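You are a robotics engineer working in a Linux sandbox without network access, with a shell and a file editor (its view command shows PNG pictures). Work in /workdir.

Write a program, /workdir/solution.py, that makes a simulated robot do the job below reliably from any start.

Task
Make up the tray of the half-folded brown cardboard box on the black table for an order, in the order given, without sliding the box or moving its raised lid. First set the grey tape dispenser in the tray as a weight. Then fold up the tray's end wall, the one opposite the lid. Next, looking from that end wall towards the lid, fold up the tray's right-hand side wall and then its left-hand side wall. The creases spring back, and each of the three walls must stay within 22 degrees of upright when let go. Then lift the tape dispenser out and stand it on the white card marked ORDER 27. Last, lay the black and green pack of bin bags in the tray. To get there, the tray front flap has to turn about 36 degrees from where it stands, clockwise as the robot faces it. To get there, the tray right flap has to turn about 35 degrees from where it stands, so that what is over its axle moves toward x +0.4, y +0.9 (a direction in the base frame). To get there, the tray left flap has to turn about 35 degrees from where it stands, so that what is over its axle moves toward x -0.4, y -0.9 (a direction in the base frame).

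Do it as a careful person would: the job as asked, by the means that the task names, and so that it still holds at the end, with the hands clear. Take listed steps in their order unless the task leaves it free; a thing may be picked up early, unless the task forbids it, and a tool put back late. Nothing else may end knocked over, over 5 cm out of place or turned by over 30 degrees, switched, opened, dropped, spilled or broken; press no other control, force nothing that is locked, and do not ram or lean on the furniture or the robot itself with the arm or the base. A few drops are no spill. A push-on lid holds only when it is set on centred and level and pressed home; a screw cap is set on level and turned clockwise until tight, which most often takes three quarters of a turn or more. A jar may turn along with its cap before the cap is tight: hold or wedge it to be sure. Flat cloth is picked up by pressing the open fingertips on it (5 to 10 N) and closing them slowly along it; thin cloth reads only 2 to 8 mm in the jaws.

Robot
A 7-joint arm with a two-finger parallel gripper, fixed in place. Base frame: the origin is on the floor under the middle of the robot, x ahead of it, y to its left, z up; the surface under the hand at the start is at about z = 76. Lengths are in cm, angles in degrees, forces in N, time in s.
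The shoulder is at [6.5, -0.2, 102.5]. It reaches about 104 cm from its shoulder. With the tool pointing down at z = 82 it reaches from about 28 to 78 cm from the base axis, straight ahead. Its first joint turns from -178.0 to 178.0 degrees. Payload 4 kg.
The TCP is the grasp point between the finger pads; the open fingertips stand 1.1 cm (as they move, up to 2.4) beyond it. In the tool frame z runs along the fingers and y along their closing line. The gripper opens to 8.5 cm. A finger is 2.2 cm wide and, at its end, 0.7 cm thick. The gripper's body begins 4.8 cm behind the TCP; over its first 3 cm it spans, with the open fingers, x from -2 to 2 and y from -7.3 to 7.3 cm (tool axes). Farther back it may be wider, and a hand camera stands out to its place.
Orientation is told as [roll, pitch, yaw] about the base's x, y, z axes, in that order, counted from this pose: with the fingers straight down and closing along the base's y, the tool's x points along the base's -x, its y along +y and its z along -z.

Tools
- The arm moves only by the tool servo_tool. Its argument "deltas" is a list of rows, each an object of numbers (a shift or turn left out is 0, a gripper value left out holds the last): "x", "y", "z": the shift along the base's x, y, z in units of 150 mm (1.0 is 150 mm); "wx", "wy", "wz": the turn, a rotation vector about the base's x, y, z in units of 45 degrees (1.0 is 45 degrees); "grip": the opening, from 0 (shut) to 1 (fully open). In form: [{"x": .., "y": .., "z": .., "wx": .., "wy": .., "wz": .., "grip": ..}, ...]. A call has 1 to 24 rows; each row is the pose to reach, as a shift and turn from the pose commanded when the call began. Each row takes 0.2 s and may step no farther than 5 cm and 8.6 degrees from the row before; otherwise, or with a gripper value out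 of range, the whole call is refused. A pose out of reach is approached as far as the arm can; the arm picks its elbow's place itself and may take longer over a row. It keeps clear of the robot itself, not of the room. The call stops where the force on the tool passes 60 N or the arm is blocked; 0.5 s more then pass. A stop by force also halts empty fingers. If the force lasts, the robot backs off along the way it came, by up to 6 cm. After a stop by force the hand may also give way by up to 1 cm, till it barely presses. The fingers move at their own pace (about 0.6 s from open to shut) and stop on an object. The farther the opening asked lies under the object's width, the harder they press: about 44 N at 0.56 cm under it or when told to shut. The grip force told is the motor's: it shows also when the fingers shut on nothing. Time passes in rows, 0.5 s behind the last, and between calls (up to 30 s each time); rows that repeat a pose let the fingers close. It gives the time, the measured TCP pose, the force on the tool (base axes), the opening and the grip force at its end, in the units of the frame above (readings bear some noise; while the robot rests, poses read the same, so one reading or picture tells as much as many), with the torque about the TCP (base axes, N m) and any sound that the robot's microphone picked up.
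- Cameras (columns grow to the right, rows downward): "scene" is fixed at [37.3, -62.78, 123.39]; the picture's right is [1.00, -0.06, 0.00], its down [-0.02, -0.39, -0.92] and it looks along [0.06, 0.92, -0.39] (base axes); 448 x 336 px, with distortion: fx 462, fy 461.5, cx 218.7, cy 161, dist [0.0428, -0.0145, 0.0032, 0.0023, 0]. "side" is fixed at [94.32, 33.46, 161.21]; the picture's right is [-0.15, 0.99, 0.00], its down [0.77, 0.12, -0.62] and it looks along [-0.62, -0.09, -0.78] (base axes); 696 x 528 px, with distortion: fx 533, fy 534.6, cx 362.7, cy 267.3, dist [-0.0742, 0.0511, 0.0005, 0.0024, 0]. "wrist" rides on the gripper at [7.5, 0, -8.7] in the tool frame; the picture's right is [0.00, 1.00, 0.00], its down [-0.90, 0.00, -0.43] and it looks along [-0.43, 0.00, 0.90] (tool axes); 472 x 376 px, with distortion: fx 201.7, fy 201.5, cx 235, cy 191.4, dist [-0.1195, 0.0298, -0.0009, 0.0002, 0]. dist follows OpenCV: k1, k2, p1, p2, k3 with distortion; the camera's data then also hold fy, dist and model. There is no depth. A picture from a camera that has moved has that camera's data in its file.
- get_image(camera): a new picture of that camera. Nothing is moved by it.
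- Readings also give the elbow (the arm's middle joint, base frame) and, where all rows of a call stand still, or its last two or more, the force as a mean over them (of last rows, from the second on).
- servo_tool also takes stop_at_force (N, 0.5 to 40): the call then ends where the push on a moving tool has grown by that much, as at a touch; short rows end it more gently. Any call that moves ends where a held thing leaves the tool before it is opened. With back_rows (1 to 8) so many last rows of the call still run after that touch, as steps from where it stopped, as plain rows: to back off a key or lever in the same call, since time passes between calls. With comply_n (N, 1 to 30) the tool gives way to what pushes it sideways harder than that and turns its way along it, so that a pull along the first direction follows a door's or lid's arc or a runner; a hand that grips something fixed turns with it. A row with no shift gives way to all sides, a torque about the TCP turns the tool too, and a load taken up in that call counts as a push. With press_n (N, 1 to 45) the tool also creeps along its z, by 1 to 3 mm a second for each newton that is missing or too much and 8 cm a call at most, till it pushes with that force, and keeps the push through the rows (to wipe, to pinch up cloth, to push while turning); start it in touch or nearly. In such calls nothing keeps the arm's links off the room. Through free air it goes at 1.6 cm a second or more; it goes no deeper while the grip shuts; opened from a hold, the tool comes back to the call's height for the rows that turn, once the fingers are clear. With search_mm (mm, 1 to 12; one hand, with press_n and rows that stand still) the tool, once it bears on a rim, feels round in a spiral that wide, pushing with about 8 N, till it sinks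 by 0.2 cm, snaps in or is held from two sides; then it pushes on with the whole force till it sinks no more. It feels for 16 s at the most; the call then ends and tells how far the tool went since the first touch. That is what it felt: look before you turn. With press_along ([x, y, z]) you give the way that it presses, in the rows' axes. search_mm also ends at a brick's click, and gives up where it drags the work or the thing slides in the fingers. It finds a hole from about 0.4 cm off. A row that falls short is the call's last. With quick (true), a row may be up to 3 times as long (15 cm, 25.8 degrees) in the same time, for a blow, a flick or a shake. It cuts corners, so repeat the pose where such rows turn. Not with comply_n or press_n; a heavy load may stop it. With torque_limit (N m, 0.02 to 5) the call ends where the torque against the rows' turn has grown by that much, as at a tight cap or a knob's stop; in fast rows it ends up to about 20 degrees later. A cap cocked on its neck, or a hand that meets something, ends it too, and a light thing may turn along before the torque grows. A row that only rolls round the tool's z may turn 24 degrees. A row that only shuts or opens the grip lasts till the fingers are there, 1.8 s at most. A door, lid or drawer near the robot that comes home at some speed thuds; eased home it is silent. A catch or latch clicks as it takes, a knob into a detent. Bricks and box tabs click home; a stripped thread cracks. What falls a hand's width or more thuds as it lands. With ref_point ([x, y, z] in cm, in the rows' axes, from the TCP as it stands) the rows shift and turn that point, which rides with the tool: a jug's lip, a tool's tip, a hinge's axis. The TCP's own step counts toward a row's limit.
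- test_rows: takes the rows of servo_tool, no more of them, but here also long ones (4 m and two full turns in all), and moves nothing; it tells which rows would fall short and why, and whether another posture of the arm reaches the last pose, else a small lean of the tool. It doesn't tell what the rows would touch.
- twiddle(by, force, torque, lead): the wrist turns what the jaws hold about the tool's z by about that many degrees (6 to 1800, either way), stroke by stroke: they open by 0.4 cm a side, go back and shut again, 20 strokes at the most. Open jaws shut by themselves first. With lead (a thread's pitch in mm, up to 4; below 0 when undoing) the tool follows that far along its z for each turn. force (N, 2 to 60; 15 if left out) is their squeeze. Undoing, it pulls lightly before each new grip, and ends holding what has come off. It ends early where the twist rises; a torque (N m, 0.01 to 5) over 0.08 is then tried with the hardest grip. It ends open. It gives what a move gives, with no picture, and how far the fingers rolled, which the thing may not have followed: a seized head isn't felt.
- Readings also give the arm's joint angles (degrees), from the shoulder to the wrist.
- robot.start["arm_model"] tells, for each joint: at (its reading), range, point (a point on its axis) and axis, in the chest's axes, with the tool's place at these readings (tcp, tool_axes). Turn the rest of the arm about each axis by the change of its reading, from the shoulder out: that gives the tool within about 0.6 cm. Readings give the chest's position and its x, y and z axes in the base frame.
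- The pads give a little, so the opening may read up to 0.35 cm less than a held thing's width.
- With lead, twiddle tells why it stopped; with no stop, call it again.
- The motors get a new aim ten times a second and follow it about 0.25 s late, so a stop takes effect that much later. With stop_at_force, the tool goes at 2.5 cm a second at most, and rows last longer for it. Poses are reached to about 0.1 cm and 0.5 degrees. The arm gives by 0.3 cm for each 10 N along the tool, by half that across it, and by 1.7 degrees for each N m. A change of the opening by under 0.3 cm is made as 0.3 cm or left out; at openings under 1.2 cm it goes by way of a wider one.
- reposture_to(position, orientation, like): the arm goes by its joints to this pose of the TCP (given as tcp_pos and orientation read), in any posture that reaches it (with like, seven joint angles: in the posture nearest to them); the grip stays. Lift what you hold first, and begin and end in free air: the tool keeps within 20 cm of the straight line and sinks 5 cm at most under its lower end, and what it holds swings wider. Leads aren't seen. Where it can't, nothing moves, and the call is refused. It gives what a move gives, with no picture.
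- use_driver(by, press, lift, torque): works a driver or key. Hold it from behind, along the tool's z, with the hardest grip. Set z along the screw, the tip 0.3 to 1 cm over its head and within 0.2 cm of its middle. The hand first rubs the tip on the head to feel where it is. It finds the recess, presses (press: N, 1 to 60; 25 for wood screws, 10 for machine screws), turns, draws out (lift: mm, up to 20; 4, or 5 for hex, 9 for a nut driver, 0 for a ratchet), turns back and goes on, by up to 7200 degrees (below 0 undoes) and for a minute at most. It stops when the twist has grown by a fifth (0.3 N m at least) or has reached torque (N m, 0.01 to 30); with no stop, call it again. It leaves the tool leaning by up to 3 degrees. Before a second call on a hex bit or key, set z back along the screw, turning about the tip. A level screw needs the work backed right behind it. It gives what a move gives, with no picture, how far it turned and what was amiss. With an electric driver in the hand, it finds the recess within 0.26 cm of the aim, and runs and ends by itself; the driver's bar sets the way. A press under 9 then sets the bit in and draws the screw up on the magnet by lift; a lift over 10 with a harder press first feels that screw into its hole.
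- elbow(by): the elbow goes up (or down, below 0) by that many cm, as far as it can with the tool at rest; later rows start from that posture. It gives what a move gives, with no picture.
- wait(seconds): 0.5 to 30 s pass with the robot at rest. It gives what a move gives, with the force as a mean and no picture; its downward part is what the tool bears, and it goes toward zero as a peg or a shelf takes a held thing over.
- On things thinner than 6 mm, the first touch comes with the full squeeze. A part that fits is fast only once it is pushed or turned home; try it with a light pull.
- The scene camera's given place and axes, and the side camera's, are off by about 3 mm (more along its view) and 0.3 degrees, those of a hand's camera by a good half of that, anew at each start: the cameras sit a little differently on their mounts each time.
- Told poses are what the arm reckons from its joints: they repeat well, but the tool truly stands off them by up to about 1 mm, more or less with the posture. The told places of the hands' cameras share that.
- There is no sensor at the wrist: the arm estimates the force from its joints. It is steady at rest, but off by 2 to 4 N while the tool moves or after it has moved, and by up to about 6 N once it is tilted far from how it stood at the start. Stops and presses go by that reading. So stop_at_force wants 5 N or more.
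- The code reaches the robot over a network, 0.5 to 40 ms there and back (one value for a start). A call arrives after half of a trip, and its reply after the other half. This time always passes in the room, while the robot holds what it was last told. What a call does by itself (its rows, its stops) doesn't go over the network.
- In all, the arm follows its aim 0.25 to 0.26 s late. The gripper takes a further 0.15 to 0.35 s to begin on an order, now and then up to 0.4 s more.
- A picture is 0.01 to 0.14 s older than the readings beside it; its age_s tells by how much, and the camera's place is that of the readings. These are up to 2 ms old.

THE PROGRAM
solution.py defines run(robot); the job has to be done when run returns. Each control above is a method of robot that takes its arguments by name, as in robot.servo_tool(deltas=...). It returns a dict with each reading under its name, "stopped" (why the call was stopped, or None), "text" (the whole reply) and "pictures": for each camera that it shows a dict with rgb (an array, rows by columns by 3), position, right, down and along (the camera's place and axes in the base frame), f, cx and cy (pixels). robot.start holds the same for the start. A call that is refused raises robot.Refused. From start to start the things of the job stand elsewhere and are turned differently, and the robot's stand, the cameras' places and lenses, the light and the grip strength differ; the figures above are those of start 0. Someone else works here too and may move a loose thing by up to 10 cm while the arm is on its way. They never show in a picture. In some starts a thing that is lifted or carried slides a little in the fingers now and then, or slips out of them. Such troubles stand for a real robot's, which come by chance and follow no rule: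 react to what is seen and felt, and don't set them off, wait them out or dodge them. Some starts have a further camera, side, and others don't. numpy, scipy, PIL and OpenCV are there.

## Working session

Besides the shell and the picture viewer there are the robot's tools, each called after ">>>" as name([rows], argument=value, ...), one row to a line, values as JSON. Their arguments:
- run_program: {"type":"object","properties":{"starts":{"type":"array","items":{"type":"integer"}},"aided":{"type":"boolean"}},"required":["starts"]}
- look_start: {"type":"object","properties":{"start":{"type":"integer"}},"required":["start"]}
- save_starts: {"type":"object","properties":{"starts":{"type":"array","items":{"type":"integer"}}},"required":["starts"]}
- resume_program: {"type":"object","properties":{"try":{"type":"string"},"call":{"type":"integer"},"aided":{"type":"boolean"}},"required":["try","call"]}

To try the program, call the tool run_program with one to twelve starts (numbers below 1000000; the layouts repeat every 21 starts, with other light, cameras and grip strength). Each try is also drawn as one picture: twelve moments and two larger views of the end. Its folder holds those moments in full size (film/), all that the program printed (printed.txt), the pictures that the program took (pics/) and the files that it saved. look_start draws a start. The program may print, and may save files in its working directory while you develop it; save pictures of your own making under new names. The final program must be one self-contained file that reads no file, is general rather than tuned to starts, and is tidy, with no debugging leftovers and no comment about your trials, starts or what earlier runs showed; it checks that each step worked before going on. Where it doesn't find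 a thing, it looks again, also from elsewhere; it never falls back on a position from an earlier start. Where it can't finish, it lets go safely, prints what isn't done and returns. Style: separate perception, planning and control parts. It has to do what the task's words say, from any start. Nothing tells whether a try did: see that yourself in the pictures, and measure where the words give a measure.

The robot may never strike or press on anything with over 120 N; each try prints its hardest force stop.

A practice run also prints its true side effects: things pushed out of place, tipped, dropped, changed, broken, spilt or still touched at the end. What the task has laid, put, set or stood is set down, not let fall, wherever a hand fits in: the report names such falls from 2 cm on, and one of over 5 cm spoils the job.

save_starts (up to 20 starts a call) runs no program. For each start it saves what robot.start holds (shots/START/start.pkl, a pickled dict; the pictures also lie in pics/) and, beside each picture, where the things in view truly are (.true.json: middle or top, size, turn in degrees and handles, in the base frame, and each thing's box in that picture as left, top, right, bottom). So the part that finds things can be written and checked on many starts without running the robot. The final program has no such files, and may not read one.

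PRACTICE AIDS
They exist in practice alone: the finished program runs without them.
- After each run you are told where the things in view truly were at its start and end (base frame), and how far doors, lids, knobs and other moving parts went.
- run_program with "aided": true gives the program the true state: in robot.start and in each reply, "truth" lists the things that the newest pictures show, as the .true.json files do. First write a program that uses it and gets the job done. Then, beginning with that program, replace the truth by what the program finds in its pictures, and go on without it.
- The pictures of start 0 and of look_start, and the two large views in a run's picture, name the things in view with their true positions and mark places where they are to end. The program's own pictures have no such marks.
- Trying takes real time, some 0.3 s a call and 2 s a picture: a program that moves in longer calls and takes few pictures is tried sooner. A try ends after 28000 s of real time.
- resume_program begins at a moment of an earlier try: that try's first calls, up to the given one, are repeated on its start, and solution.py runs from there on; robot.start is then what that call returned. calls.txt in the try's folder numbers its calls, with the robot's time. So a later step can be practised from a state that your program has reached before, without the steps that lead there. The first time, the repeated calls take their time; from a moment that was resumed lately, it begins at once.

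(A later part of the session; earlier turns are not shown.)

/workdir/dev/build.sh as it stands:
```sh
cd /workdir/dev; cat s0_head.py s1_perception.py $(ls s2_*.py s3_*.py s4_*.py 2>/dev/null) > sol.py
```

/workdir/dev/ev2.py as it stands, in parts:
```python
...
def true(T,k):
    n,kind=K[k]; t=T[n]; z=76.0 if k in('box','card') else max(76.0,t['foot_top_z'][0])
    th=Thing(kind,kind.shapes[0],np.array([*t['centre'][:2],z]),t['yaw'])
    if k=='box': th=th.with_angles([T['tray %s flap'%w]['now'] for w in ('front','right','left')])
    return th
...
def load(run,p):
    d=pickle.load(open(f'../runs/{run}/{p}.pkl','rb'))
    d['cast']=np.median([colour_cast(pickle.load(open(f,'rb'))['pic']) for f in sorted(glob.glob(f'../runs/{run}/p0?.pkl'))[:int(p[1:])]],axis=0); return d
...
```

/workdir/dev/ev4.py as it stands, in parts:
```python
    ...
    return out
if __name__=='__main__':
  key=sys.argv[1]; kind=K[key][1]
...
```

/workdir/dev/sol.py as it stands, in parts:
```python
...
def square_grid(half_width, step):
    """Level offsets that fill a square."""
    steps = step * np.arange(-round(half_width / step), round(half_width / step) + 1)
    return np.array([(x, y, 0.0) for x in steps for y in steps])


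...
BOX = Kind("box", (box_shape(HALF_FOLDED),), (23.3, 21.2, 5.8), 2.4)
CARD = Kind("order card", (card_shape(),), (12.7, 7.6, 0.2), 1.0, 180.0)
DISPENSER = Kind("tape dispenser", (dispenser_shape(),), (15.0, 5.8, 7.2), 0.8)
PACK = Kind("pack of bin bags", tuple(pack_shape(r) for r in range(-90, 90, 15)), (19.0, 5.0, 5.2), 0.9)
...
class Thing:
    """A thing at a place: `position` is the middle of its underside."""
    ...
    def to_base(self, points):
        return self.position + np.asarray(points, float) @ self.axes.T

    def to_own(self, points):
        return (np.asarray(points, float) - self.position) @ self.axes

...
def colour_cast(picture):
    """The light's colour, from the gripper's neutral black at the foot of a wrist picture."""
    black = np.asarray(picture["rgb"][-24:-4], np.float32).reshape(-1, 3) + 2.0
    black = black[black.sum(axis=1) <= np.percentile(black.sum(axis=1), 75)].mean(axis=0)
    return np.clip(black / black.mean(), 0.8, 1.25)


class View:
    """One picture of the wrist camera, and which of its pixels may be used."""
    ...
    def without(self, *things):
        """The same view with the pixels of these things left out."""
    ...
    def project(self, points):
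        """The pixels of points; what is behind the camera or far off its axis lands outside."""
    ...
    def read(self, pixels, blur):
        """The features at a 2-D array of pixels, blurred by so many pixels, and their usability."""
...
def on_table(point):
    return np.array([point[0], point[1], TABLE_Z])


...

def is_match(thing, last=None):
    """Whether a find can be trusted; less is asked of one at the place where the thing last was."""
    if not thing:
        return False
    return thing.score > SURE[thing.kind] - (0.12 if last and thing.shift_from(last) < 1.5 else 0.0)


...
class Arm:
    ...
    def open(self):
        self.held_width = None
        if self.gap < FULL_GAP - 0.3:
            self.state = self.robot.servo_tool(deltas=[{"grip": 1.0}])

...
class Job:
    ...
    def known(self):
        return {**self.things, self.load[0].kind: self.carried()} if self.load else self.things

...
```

View /workdir/view/b.png

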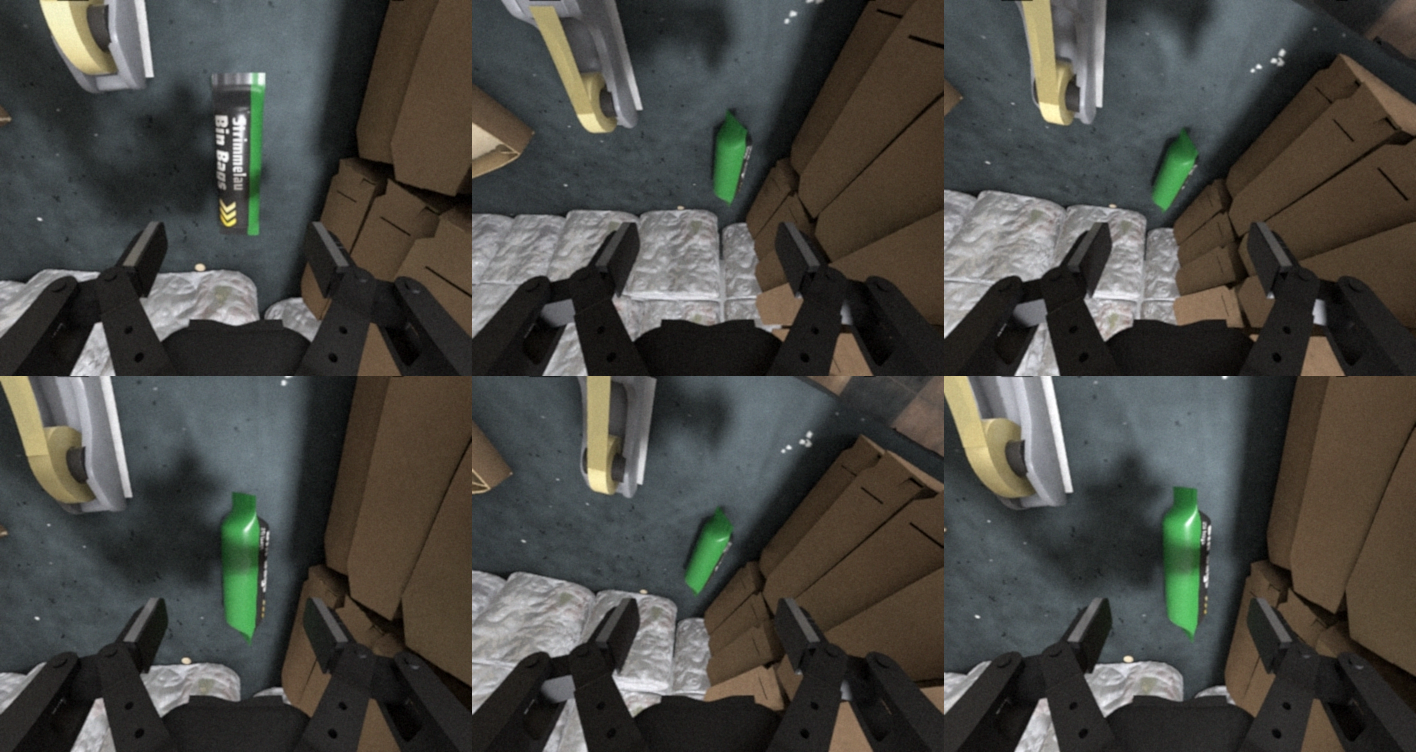

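```bash
cd /workdir; python - <<'E'
import json,glob,numpy as np
seen={}
for f in glob.glob('shots/*/pics/*.true.json'):
    d=json.load(open(f)); d=d if isinstance(d,list) else d.get('things',d)
    n=f.split('/')[1]
    b=[t for g in glob.glob('shots/%s/pics/*scene.true.json'%n) for t in (lambda x:x if isinstance(x,list) else x['things'])(json.load(open(g))) if t['name']=='roll of bin bags']
    if not b: continue
    p=np.array(b[0]['centre'])
    for t in d:
        if 'takeaway' in t['name'] or 'kitchen' in t['name'] or 'stack' in t['name']:
            q=np.array(t['centre'])-p; key=(t['name'],round((q[0]+q[1])*.7071),round((q[1]-q[0])*.7071),round(t['centre'][2]))
            seen[key]=(t.get('size'),t['yaw'])
for k in sorted(seen): print(k,seen[k])
E
cd dev; python - <<'E'
from sol import *
import json
R='../runs/027_start116/pics/%s_wrist.'
# table-plane top view round the pack, in the pack's first frame (x along, y across)
P=Thing(PACK,PACK.shapes[6],np.array([22.7,62.2,76.]),45.); out=[]
for n in ('129','149','157'):
    d=json.load(open(R%n+'json')); d['rgb']=cv2.imread(R%n+'png'); v=View(d,np.ones(3),8.5)
    g=np.stack(np.meshgrid(np.arange(-20,20,.1),np.arange(20,-20,-.1)),-1); pts=P.to_base(np.concatenate([g,0*g[...,:1]],-1))
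    im=cv2.remap(d['rgb'],v.project(pts),None,cv2.INTER_LINEAR)
    for k in range(0,400,50): cv2.line(im,(0,k),(12,k),(0,255,255),1); cv2.line(im,(k,0),(k,12),(0,255,255),1)
    out.append(im)
cv2.imwrite('../view/b.png',np.hstack(out))
E
```

```text
('kitchen roll pack', 24, -7, 86) ([20.4, 10.3, 20.0], -40.0)
('kitchen roll pack', 25, -29, 86) ([20.4, 10.3, 20.0], -46.0)
('kitchen roll pack', 25, -28, 106) ([20.4, 10.3, 20.0], -46.0)
('takeaway box', -14, 26, 105) ([23.4, 21.9, 5.8], -138.0)
('takeaway box', -14, 29, 111) ([23.4, 21.9, 5.8], -139.0)
('takeaway box', -14, 29, 118) ([23.4, 21.9, 5.8], -138.0)
('takeaway box', -13, 27, 98) ([23.4, 21.9, 5.8], -139.0)
```

View /workdir/view/b.png

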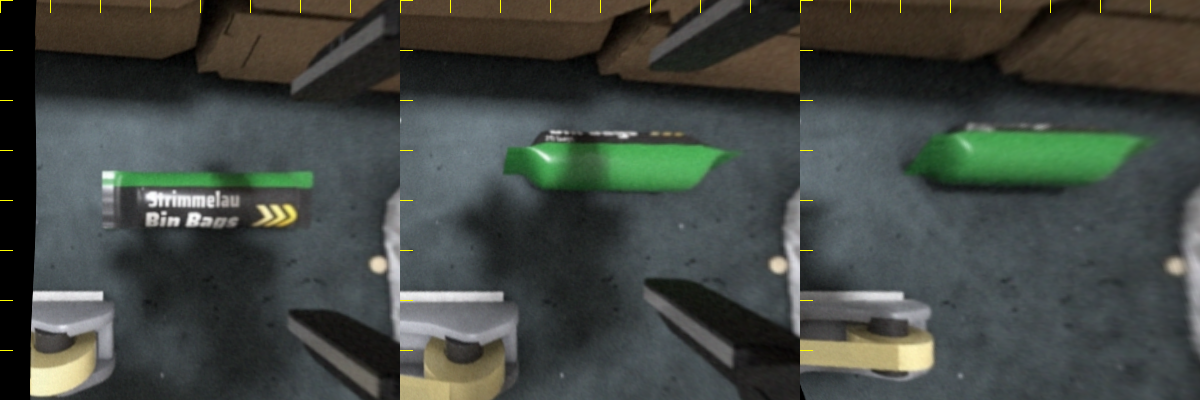

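```bash
cd /workdir; cd dev; python - <<'E'
p='s1_perception.py'; s=open(p).read()
new='''def find_clutter(views, known, middle):
    """The outline, on the table round `middle`, of the stacks of brown and white goods that stand there."""
    cells = (on_table(middle) + square_grid(25, 1.0)).reshape(51, 51, 3)
    votes = np.zeros(cells.shape[:2])
    for view in views:
        features, usable = view.without(*known.values()).read(view.project(cells), 1.0)
        if usable[15:-15, 15:-15].mean() > 0.3:
            table = np.median(features[15:-15, 15:-15][usable[15:-15, 15:-15] > 0], axis=0)
            lighter, warmer, _ = np.moveaxis(features - table, -1, 0)
            votes += usable * np.where((lighter > 0.12) | (warmer > 0.15), 1, -1)
    covered = cv2.morphologyEx((votes > 0).astype(np.uint8), cv2.MORPH_OPEN, np.ones((5, 5), np.uint8))
    return cells[covered > cv2.erode(covered, np.ones((3, 3), np.uint8))]


def is_match('''
s=s.replace('def is_match(',new,1); open(p,'w').write(s)
E
./build.sh; cat > evc.py <<'E'
from sol import *
import json,glob,sys
L={100:(10.6,3.5),101:(-3.5,3.5),102:(10.6,3.5),103:(7.1,0),104:(10.6,3.5),105:(0,0),106:(10.6,3.5),107:(0,7.1),108:(7.1,0),109:(7.1,7.1),110:(7.1,7.1),111:(0,0),112:(17.7,3.5),113:(3.5,3.5),114:(17.7,3.5),115:(0,7.1),116:(0,0),117:(10.6,-3.5),118:(3.5,-3.5),119:(0,7.1),120:(3.5,-3.5),121:(10.6,3.5),122:(-3.5,3.5),123:(10.6,3.5),124:(7.1,0),125:(10.6,3.5)}
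def world(n):
    off=L[n]; mk=lambda k,x,y,yaw:Thing(k,k.shapes[len(k.shapes)//2],np.array([x+off[0],y+off[1],76.]),yaw)
    W={BOX:mk(BOX,44.5,23.3,-25),CARD:mk(CARD,20.5,41.7,45),PACK:mk(PACK,22.7,62.2,45),DISPENSER:mk(DISPENSER,64.3,-.7,45)}
    fs=sorted(glob.glob('../runs/02[367]_start%d/pics/*_wrist.json'%n))[1:4]; P=[]
    for f in fs:
        d=json.load(open(f)); d['rgb']=cv2.imread(f[:-4]+'png')[...,::-1]; P.append(d)
    cast=np.median([colour_cast(p) for p in P],axis=0); V=[View(p,cast,8.5) for p in P]
    return W,V,P
if __name__=='__main__':
  out=[]
  for n in L:
    W,V,P=world(n); c=find_clutter(V,W,W[PACK].position); q=W[PACK].to_own(c)
    i=np.argmax([v.origin[1] for v in V]); v=V[i]
    g=np.stack(np.meshgrid(np.arange(-30,30,.3),np.arange(30,-30,-.3)),-1); pts=W[PACK].to_base(np.concatenate([g,0*g[...,:1]],-1))
    im=cv2.remap(np.ascontiguousarray(P[i]['rgb'][...,::-1]),v.project(pts),None,cv2.INTER_LINEAR)
    for x,y,_ in q: cv2.circle(im,(int((x+30)/.3),int((30-y)/.3)),1,(0,0,255),-1)
    cv2.putText(im,str(n),(2,195),0,.5,(0,255,255)); out.append(im)
    a=q[np.abs(q[:,0]-2)<3]; b=q[np.abs(q[:,1])<4]
    print(n,len(c),'across %.1f'%(np.abs(a[:,1]).min() if len(a) else 99),'along %.1f'%(np.abs(b[:,0]).min() if len(b) else 99),end=' | ')
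  out+=[0*out[0]]*(-len(out)%7)
  cv2.imwrite('../view/b.png',np.vstack([np.hstack(out[i:i+7]) for i in range(0,len(out),7)]))
E
OMP_NUM_THREADS=1 python evc.py
```

```text
100 58 across 12.7 along 99.0 | 101 73 across 12.7 along 27.6 | 102 57 across 12.7 along 99.0 | 103 80 across 12.0 along 24.7 | 104 58 across 12.7 along 99.0 | 105 71 across 12.0 along 27.6 | 106 58 across 12.7 along 99.0 | 107 76 across 12.0 along 28.3 | 108 67 across 12.0 along 29.0 | 109 58 across 12.7 along 99.0 | 110 80 across 12.0 along 27.6 | 111 72 across 12.7 along 27.6 | 112 59 across 12.0 along 99.0 | 113 96 across 12.0 along 24.7 | 114 79 across 12.7 along 99.0 | 115 74 across 12.0 along 28.3 | 116 72 across 12.0 along 27.6 | 117 73 across 12.7 along 27.6 | 118 60 across 12.0 along 99.0 | 119 74 across 12.0 along 27.6 | 120 59 across 12.7 along 99.0 | 121 79 across 13.4 along 26.2 | 122 74 across 12.7 along 27.6 | 123 58 across 12.7 along 99.0 | 124 56 across 12.7 along 99.0 | 125 58 across 12.0 along 99.0 | 
```

View /workdir/view/b.png

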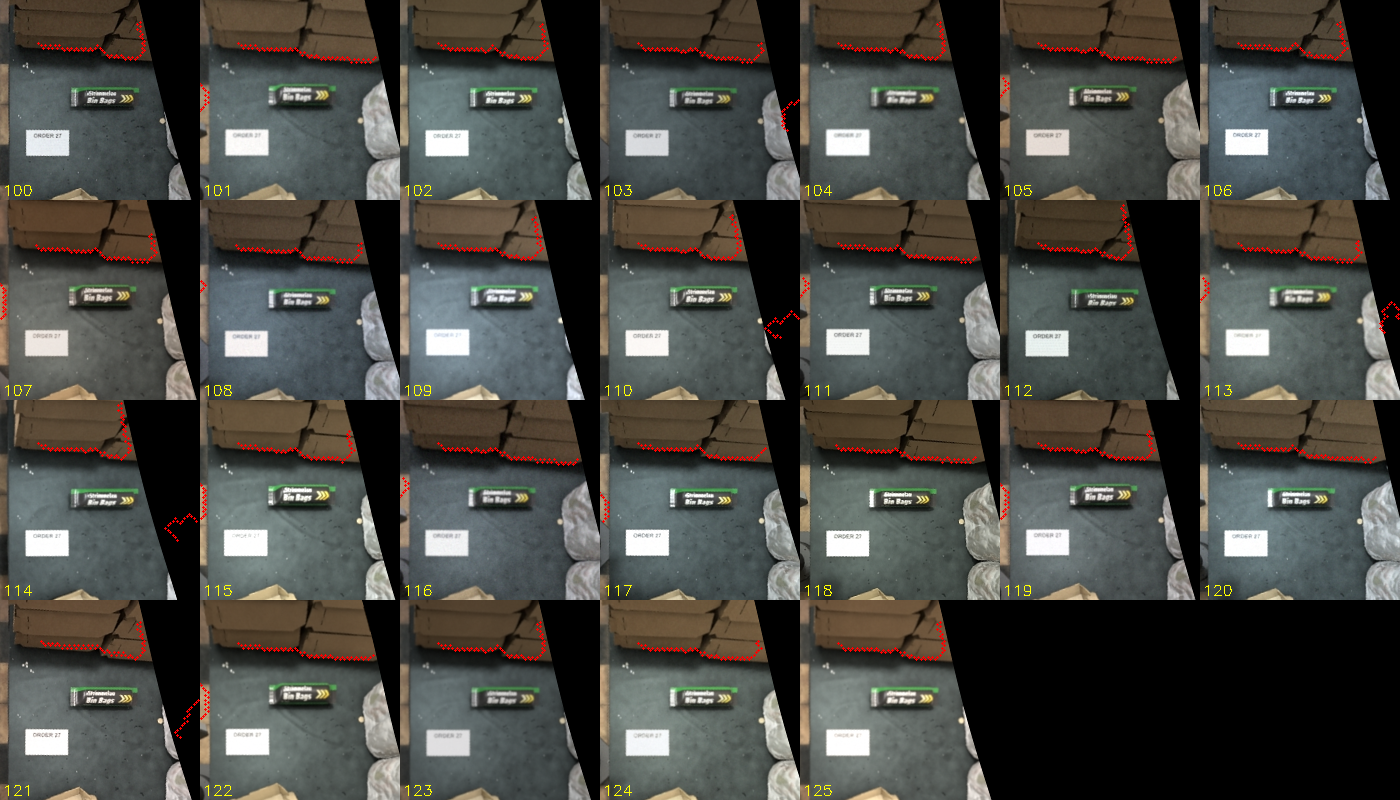

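```bash
cd /workdir && cmp solution.py dev/final_v2.py && echo same && wc -l solution.py dev/s*.py && cat dev/mk.sh && cat dev/s4_job.py
```

```text
same
  1372 solution.py
   255 dev/s0_head.py
   393 dev/s1_perception.py
   309 dev/s2_planning.py
    90 dev/s3_control.py
   339 dev/s4_job.py
    12 dev/sheet.py
  1386 dev/sol.py
  4156 total
# mk.sh dbg|final
cd /workdir/dev; ./build.sh
if [ "$1" = dbg ]; then cat sol.py dbg.py > ../solution.py; else cp sol.py ../solution.py; fi
if [ -n "$2" ]; then sed -i "s/^_ONLY=None/_ONLY=$2/" ../solution.py; fi

# =============================================================================
# The job
# =============================================================================

SWEEPS = ((60, 25, -10), (70, 40, 5, -35))     # bearings from which to look over the table
ALLOWED = (68.0, 112.0)     # the walls' angles up from flat, as the task asks
UPRIGHT = (74.0, 106.0)     # the same with room for error
# An end wall that is past upright jams its corner tabs against the side walls as these come up.
RESTS = ((82.0, 89.0), UPRIGHT, UPRIGHT)
FLATTENED = 20.0            # taken as the angle of a wall whose rim does not show above the tray
MOST_SLIDE = 3.8            # by which a thing can sink in the fingers and still be held
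TRIES = 8


class Job:
    def __init__(self, robot):
        self.arm = Arm(robot)
        self.things = {}
        self.casts = []
        self.load = None    # while a thing is held: that thing as it stood, and the access to it

    # ---- Moving ----

    def room(self, but=None):
        return Room([thing for kind, thing in self.things.items() if kind is not but])

    def straighten(self, leeway):
        """Rise, swerving by `leeway` at most, and bring the arm into the posture with the elbow up."""
        pose = self.arm.pose
        ends = shifted(pose, max(SURVEY_Z - pose[2], 0) * UP + square_grid(leeway, 4))
        self.arm.move(self.room().best_leg(pose, ends, hand_spheres(FULL_GAP))[0])
        bearings = sorted(SWEEPS[0], key=lambda bearing: abs(bearing - arm_bearing(pose)))
        if not any(self.arm.unwind(survey_pose(bearing)) for bearing in bearings):
            raise Mishap("the arm cannot be brought into its working posture")

    def travel(self, goal):
        if self.load:
            thing, access = self.load
            path = plan_path(self.room(thing.kind), self.arm.pose, goal, loaded_spheres(thing, access.hold), 3.0)
        else:
            if self.arm.is_awry():
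                self.straighten(12.0)
            path = plan_path(self.room(), self.arm.pose, goal, hand_spheres(self.arm.gap), 0.0)
        for pose in path:
            self.arm.move(pose)

    def advance(self, goal):
        if self.arm.feel(goal, 8.0):
            raise Mishap("the hand met something")

    def release(self):
        """Open the hand, and take the load to stand under it."""
        if self.load:
            thing = self.carried()
            self.things[thing.kind] = replace(thing, position=on_table(thing.position))
            self.load = None
        self.arm.open()

    def set_down(self, access):
        """Lower the load till it stands, let it go and draw back."""
        self.arm.feel(shifted(access.hold, -1.0 * UP), 6.0)
        if self.arm.pose[2] > access.hold[2] + MOST_SLIDE:
            raise Mishap("something is under the load")
        self.release()
        self.arm.move(access.near, 1.5)
        self.arm.move(access.hover, 2.5)

    def put_back(self):
        """Set the load down where it was taken from or, failing that, on what is under it."""
        access = self.load[1]
        try:
            self.arm.move(shifted(self.arm.pose, max(access.lifted[2] - self.arm.pose[2], 0) * UP), 1.5)
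            self.travel(access.lifted)
            self.set_down(access)
        except Mishap:
            low = shifted(self.arm.pose, (access.hold[2] - 1.0 - self.arm.pose[2]) * UP)
            if self.arm.held_width and not self.arm.feel(low, 6.0):
                raise

    def let_go(self):
        """Put back whatever is held, open the hand and lift it clear."""
        if self.load and self.arm.held_width:
            self.put_back()
        self.release()
        pose = self.arm.pose
        ends = shifted(pose, max(TABLE_Z + 13 - pose[2], 2.0) * UP + np.arange(-4, 5, 2)[:, None] * heading(pose[3]))
        room = Room([self.things[BOX]] if BOX in self.things else [])
        self.arm.feel(room.best_leg(pose, ends, hand_spheres(FULL_GAP))[0], 15.0)

    # ---- Looking ----

    def carried(self):
        """Where the load is now, or where it would stand under the hand."""
        thing, access = self.load
        pose = self.arm.pose
        turned = pose[3] - access.hold[3]
        position = pose[:3] + turn(UP, turned) @ (thing.position - access.hold[:3])
        return replace(thing, position=position, yaw=thing.yaw + turned)

    def view(self):
        picture = self.arm.picture()
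        self.casts.append(colour_cast(picture))
        return View(picture, np.median(self.casts, axis=0), self.arm.gap)

    def known(self):
        return {**self.things, self.load[0].kind: self.carried()} if self.load else self.things

    def look(self, kind, view=None, radius=14.0):
        """Look for a thing round its last place; how far it has shifted, or None if it is not seen."""
        last = self.things[kind]
        thing = find(view or self.view(), kind, self.known(), last.position, radius)
        if not is_match(thing, last):
            return None
        self.things[kind] = thing
        return thing.shift_from(last)

    def sweep(self, kinds, bearings):
        """Look over the whole table from high up, and note the things of these kinds."""
        views = []
        for bearing in sorted(bearings, reverse=bool(arm_bearing(self.arm.pose) > np.mean(bearings))):
            self.travel(survey_pose(bearing))
            views.append((self.view(), SHOULDER + 60 * heading(bearing)))
        for kind in kinds:
            found = [find(view, kind, self.things, middle, 42.0) for view, middle in views]
            found = list(filter(is_match, found))
            if found:
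                self.things[kind] = likeliest(found, self.things.get(BOX))

    def locate(self, kind):
        """Place a thing exactly from close by, after looking all over for it if need be."""
        for bearings in (None, *SWEEPS):
            if bearings:
                self.sweep([kind], bearings)
            for _ in range(3 if kind in self.things else 0):
                self.travel(plan_view(self.room(), self.arm.pose, self.things[kind]))
                shift = self.look(kind)
                if shift is None:
                    break
                if shift < 3.0:
                    return
        raise Failure(f"the {kind.name} was not found")

    def is_in_place(self, kind, onto):
        self.travel(plan_view(self.room(), self.arm.pose, self.things[onto]))
        view = self.view()
        seen = self.look(kind, view) is not None
        self.look(onto, view)
        return seen and lies_well(self.things[kind], self.things[onto])

    def measure_walls(self, *moved):
        """Look at the box after these walls may have moved, and give the walls' angles."""
        for _ in range(3):
            last = self.things[BOX]
            self.travel(plan_view(self.room(), self.arm.pose, last))
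            view = self.view().without(self.things[DISPENSER], self.things.get(PACK))
            box = find_box(view, self.things, last.position, 14.0, [WALLS[index] for index in moved])
            if is_match(box, last):
                touched = [index in moved or angle not in HALF_FOLDED for index, angle in enumerate(box.angles)]
                angles = [wall_angle(view, box, wall) or FLATTENED for wall in WALLS]
                self.things[BOX] = box.with_angles(np.where(touched, angles, box.angles))
                return self.things[BOX].angles
            self.locate(BOX)
        raise Failure("the tray's walls cannot be made out")

    def walls_outside(self, low, high):
        return [index for index, angle in enumerate(self.measure_walls(0)) if not low <= angle <= high]

    # ---- Steps ----

    def survey(self):
        self.arm.open()
        self.straighten(0.0)
        self.sweep((BOX, CARD, DISPENSER, PACK), SWEEPS[0])

    def pick(self, kind, onto):
        """Go down to a thing, looking at each stage whether it is still there, and lift it."""
        def plan():
            return plan_picking(self.room(kind), self.arm.pose, self.things[kind], self.things[onto])

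        def confirm(tolerance, ends_in_view):
            last = self.things[kind]
            shift = self.look(kind)
            if shift is not None and shift < 3.0 and not ends_in_view:
                self.things[kind] = self.things[kind].abreast_of(last)
                shift = self.things[kind].shift_from(last)
            if shift is None or shift > tolerance:
                raise Mishap(f"the {kind.name} is not where it was")

        self.travel(plan().hover)
        confirm(3.0, True)
        self.advance(plan().near)
        confirm(1.8, False)
        thing, access = self.things[kind], plan()
        self.advance(access.near)
        self.advance(access.hold)
        confirm(2.0, False)
        self.arm.grasp(kind.size[1])
        self.load = (thing, access)
        self.arm.move(access.lifted, 1.5)

    def place(self, kind, onto):
        """Carry the load over its destination, see that this is still there, and set the load down."""
        thing, pick = self.load
        for _ in range(3):
            access = plan_placing(self.room(kind), thing, pick.hold, self.things[onto])
            if access.room < TOUCHING:
                break
            self.travel(access.lifted)
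            shift = self.look(onto)
            if shift is None and onto is BOX:
                break
            if shift is None or shift < 1.5:
                self.set_down(access)
                return
        raise Mishap(f"the {kind.name} cannot be set down on the {onto.name}")

    def transfer(self, kind, onto):
        lost = kind not in self.things
        for _ in range(TRIES):
            try:
                self.locate(onto)
                if lost:
                    self.locate(kind)
                lost = True
                self.pick(kind, onto)
                self.place(kind, onto)
                if self.is_in_place(kind, onto):
                    return
            except Mishap as mishap:
                print(f"Trying again: {mishap}.")
                self.let_go()
        raise Failure(f"the {kind.name} could not be put in its place")

    def roll_back(self):
        """Take hold of the pack where it lies and turn it about its axis, towards lying print up."""
        over, hold, *way, away = plan_righting(self.room(PACK), self.arm.pose, self.things[PACK])
        self.travel(over)
        self.advance(hold)
        self.arm.grasp(PACK.size[1])
        for pose in way:
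            self.arm.move(pose, 1.0)
        self.arm.open()
        self.arm.move(away, 1.5)

    def right_pack(self):
        """See that the pack lies in the tray the right way up; after a fall it may have rolled over."""
        for _ in range(TRIES):
            if abs(self.things[PACK].shape.roll) < 20:
                return
            try:
                self.roll_back()
            except Mishap as mishap:
                print(f"Trying again: {mishap}.")
                self.let_go()
            if not self.is_in_place(PACK, BOX):
                self.transfer(PACK, BOX)
        raise Failure("the pack of bin bags stays on its side")

    def push_wall(self, index, rest):
        """Push a wall past the angle `rest` by as much as it springs back."""
        box = self.things[BOX]
        over, behind, *way = plan_push(self.room(), self.arm.pose, box, index, rest)
        self.travel(over)
        self.arm.shut()
        self.advance(behind)
        self.things[BOX] = box.with_angles([*box.angles[:index], rest, *box.angles[index + 1:]])
        for pose in way:
            self.arm.move(pose, 1.0)
        self.arm.open()

    def fold(self, index):
        """Fold a wall till it rests upright, each push putting right what the last one missed."""
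        low, high = RESTS[index]
        aim = (low + high) / 2
        rest = aim - 1.5
        for _ in range(TRIES):
            before = self.things[BOX]
            try:
                if before.angles[index] < LOW_WALL:
                    self.push_wall(index, LOW_WALL + 2.0)
                self.push_wall(index, rest)
            except Mishap as mishap:
                print(f"Trying again: {mishap}.")
                self.let_go()
            angle = self.measure_walls(0, index)[index]
            if low <= angle <= high:
                return
            fell_short = LOW_WALL + 10 < angle < low and self.things[BOX].shift_from(before) < 1.0
            rest = min(rest + aim - angle, aim + 8.0) if fell_short else aim
        raise Failure(f"the {WALLS[index].name} does not stay upright")

    def mend_walls(self, low, high):
        """Fold again any wall that has been pushed back."""
        for index in self.walls_outside(low, high):
            self.fold(index)

    def take_weight_out(self):
        """Stand the dispenser on the card. If it knocked a wall down, it first has to be the weight again."""
        for _ in range(3):
            self.transfer(DISPENSER, CARD)
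            if not self.walls_outside(*ALLOWED):
                return
            print("Trying again: a wall has been knocked down.")
            self.transfer(DISPENSER, BOX)
            self.mend_walls(*UPRIGHT)
        raise Failure("the walls do not stay up without the weight")

    def withdraw(self):
        self.let_go()
        self.travel(survey_pose(np.clip(arm_bearing(self.arm.pose), min(SWEEPS[0]), max(SWEEPS[0]))))

    def steps(self):
        return [("find the things", self.survey),
                ("set the tape dispenser in the tray", partial(self.transfer, DISPENSER, BOX)),
                ("fold up the end wall", partial(self.fold, 0)),
                ("fold up the right-hand wall", partial(self.fold, 1)),
                ("fold up the left-hand wall", partial(self.fold, 2)),
                ("see that all three walls stay up", partial(self.mend_walls, *UPRIGHT)),
                ("stand the tape dispenser on the order card", self.take_weight_out),
                ("lay the pack of bin bags in the tray", partial(self.transfer, PACK, BOX)),
                ("see that the pack lies the right way up", self.right_pack),
                ("see that the walls are still up", partial(self.mend_walls, *ALLOWED))]


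def run(robot):
    job = Job(robot)
    steps = job.steps()
    try:
        while steps:
            steps[0][1]()
            steps.pop(0)
    except (Failure, Mishap, robot.Refused) as trouble:
        print(f"Stopped, because {trouble}.")
    try:
        job.withdraw()
    except (Mishap, robot.Refused) as trouble:
        print(f"The hand could not be taken clear, because {trouble}.")
    print("Not done: " + "; ".join(name for name, _ in steps) + "." if steps else "Done.")
```

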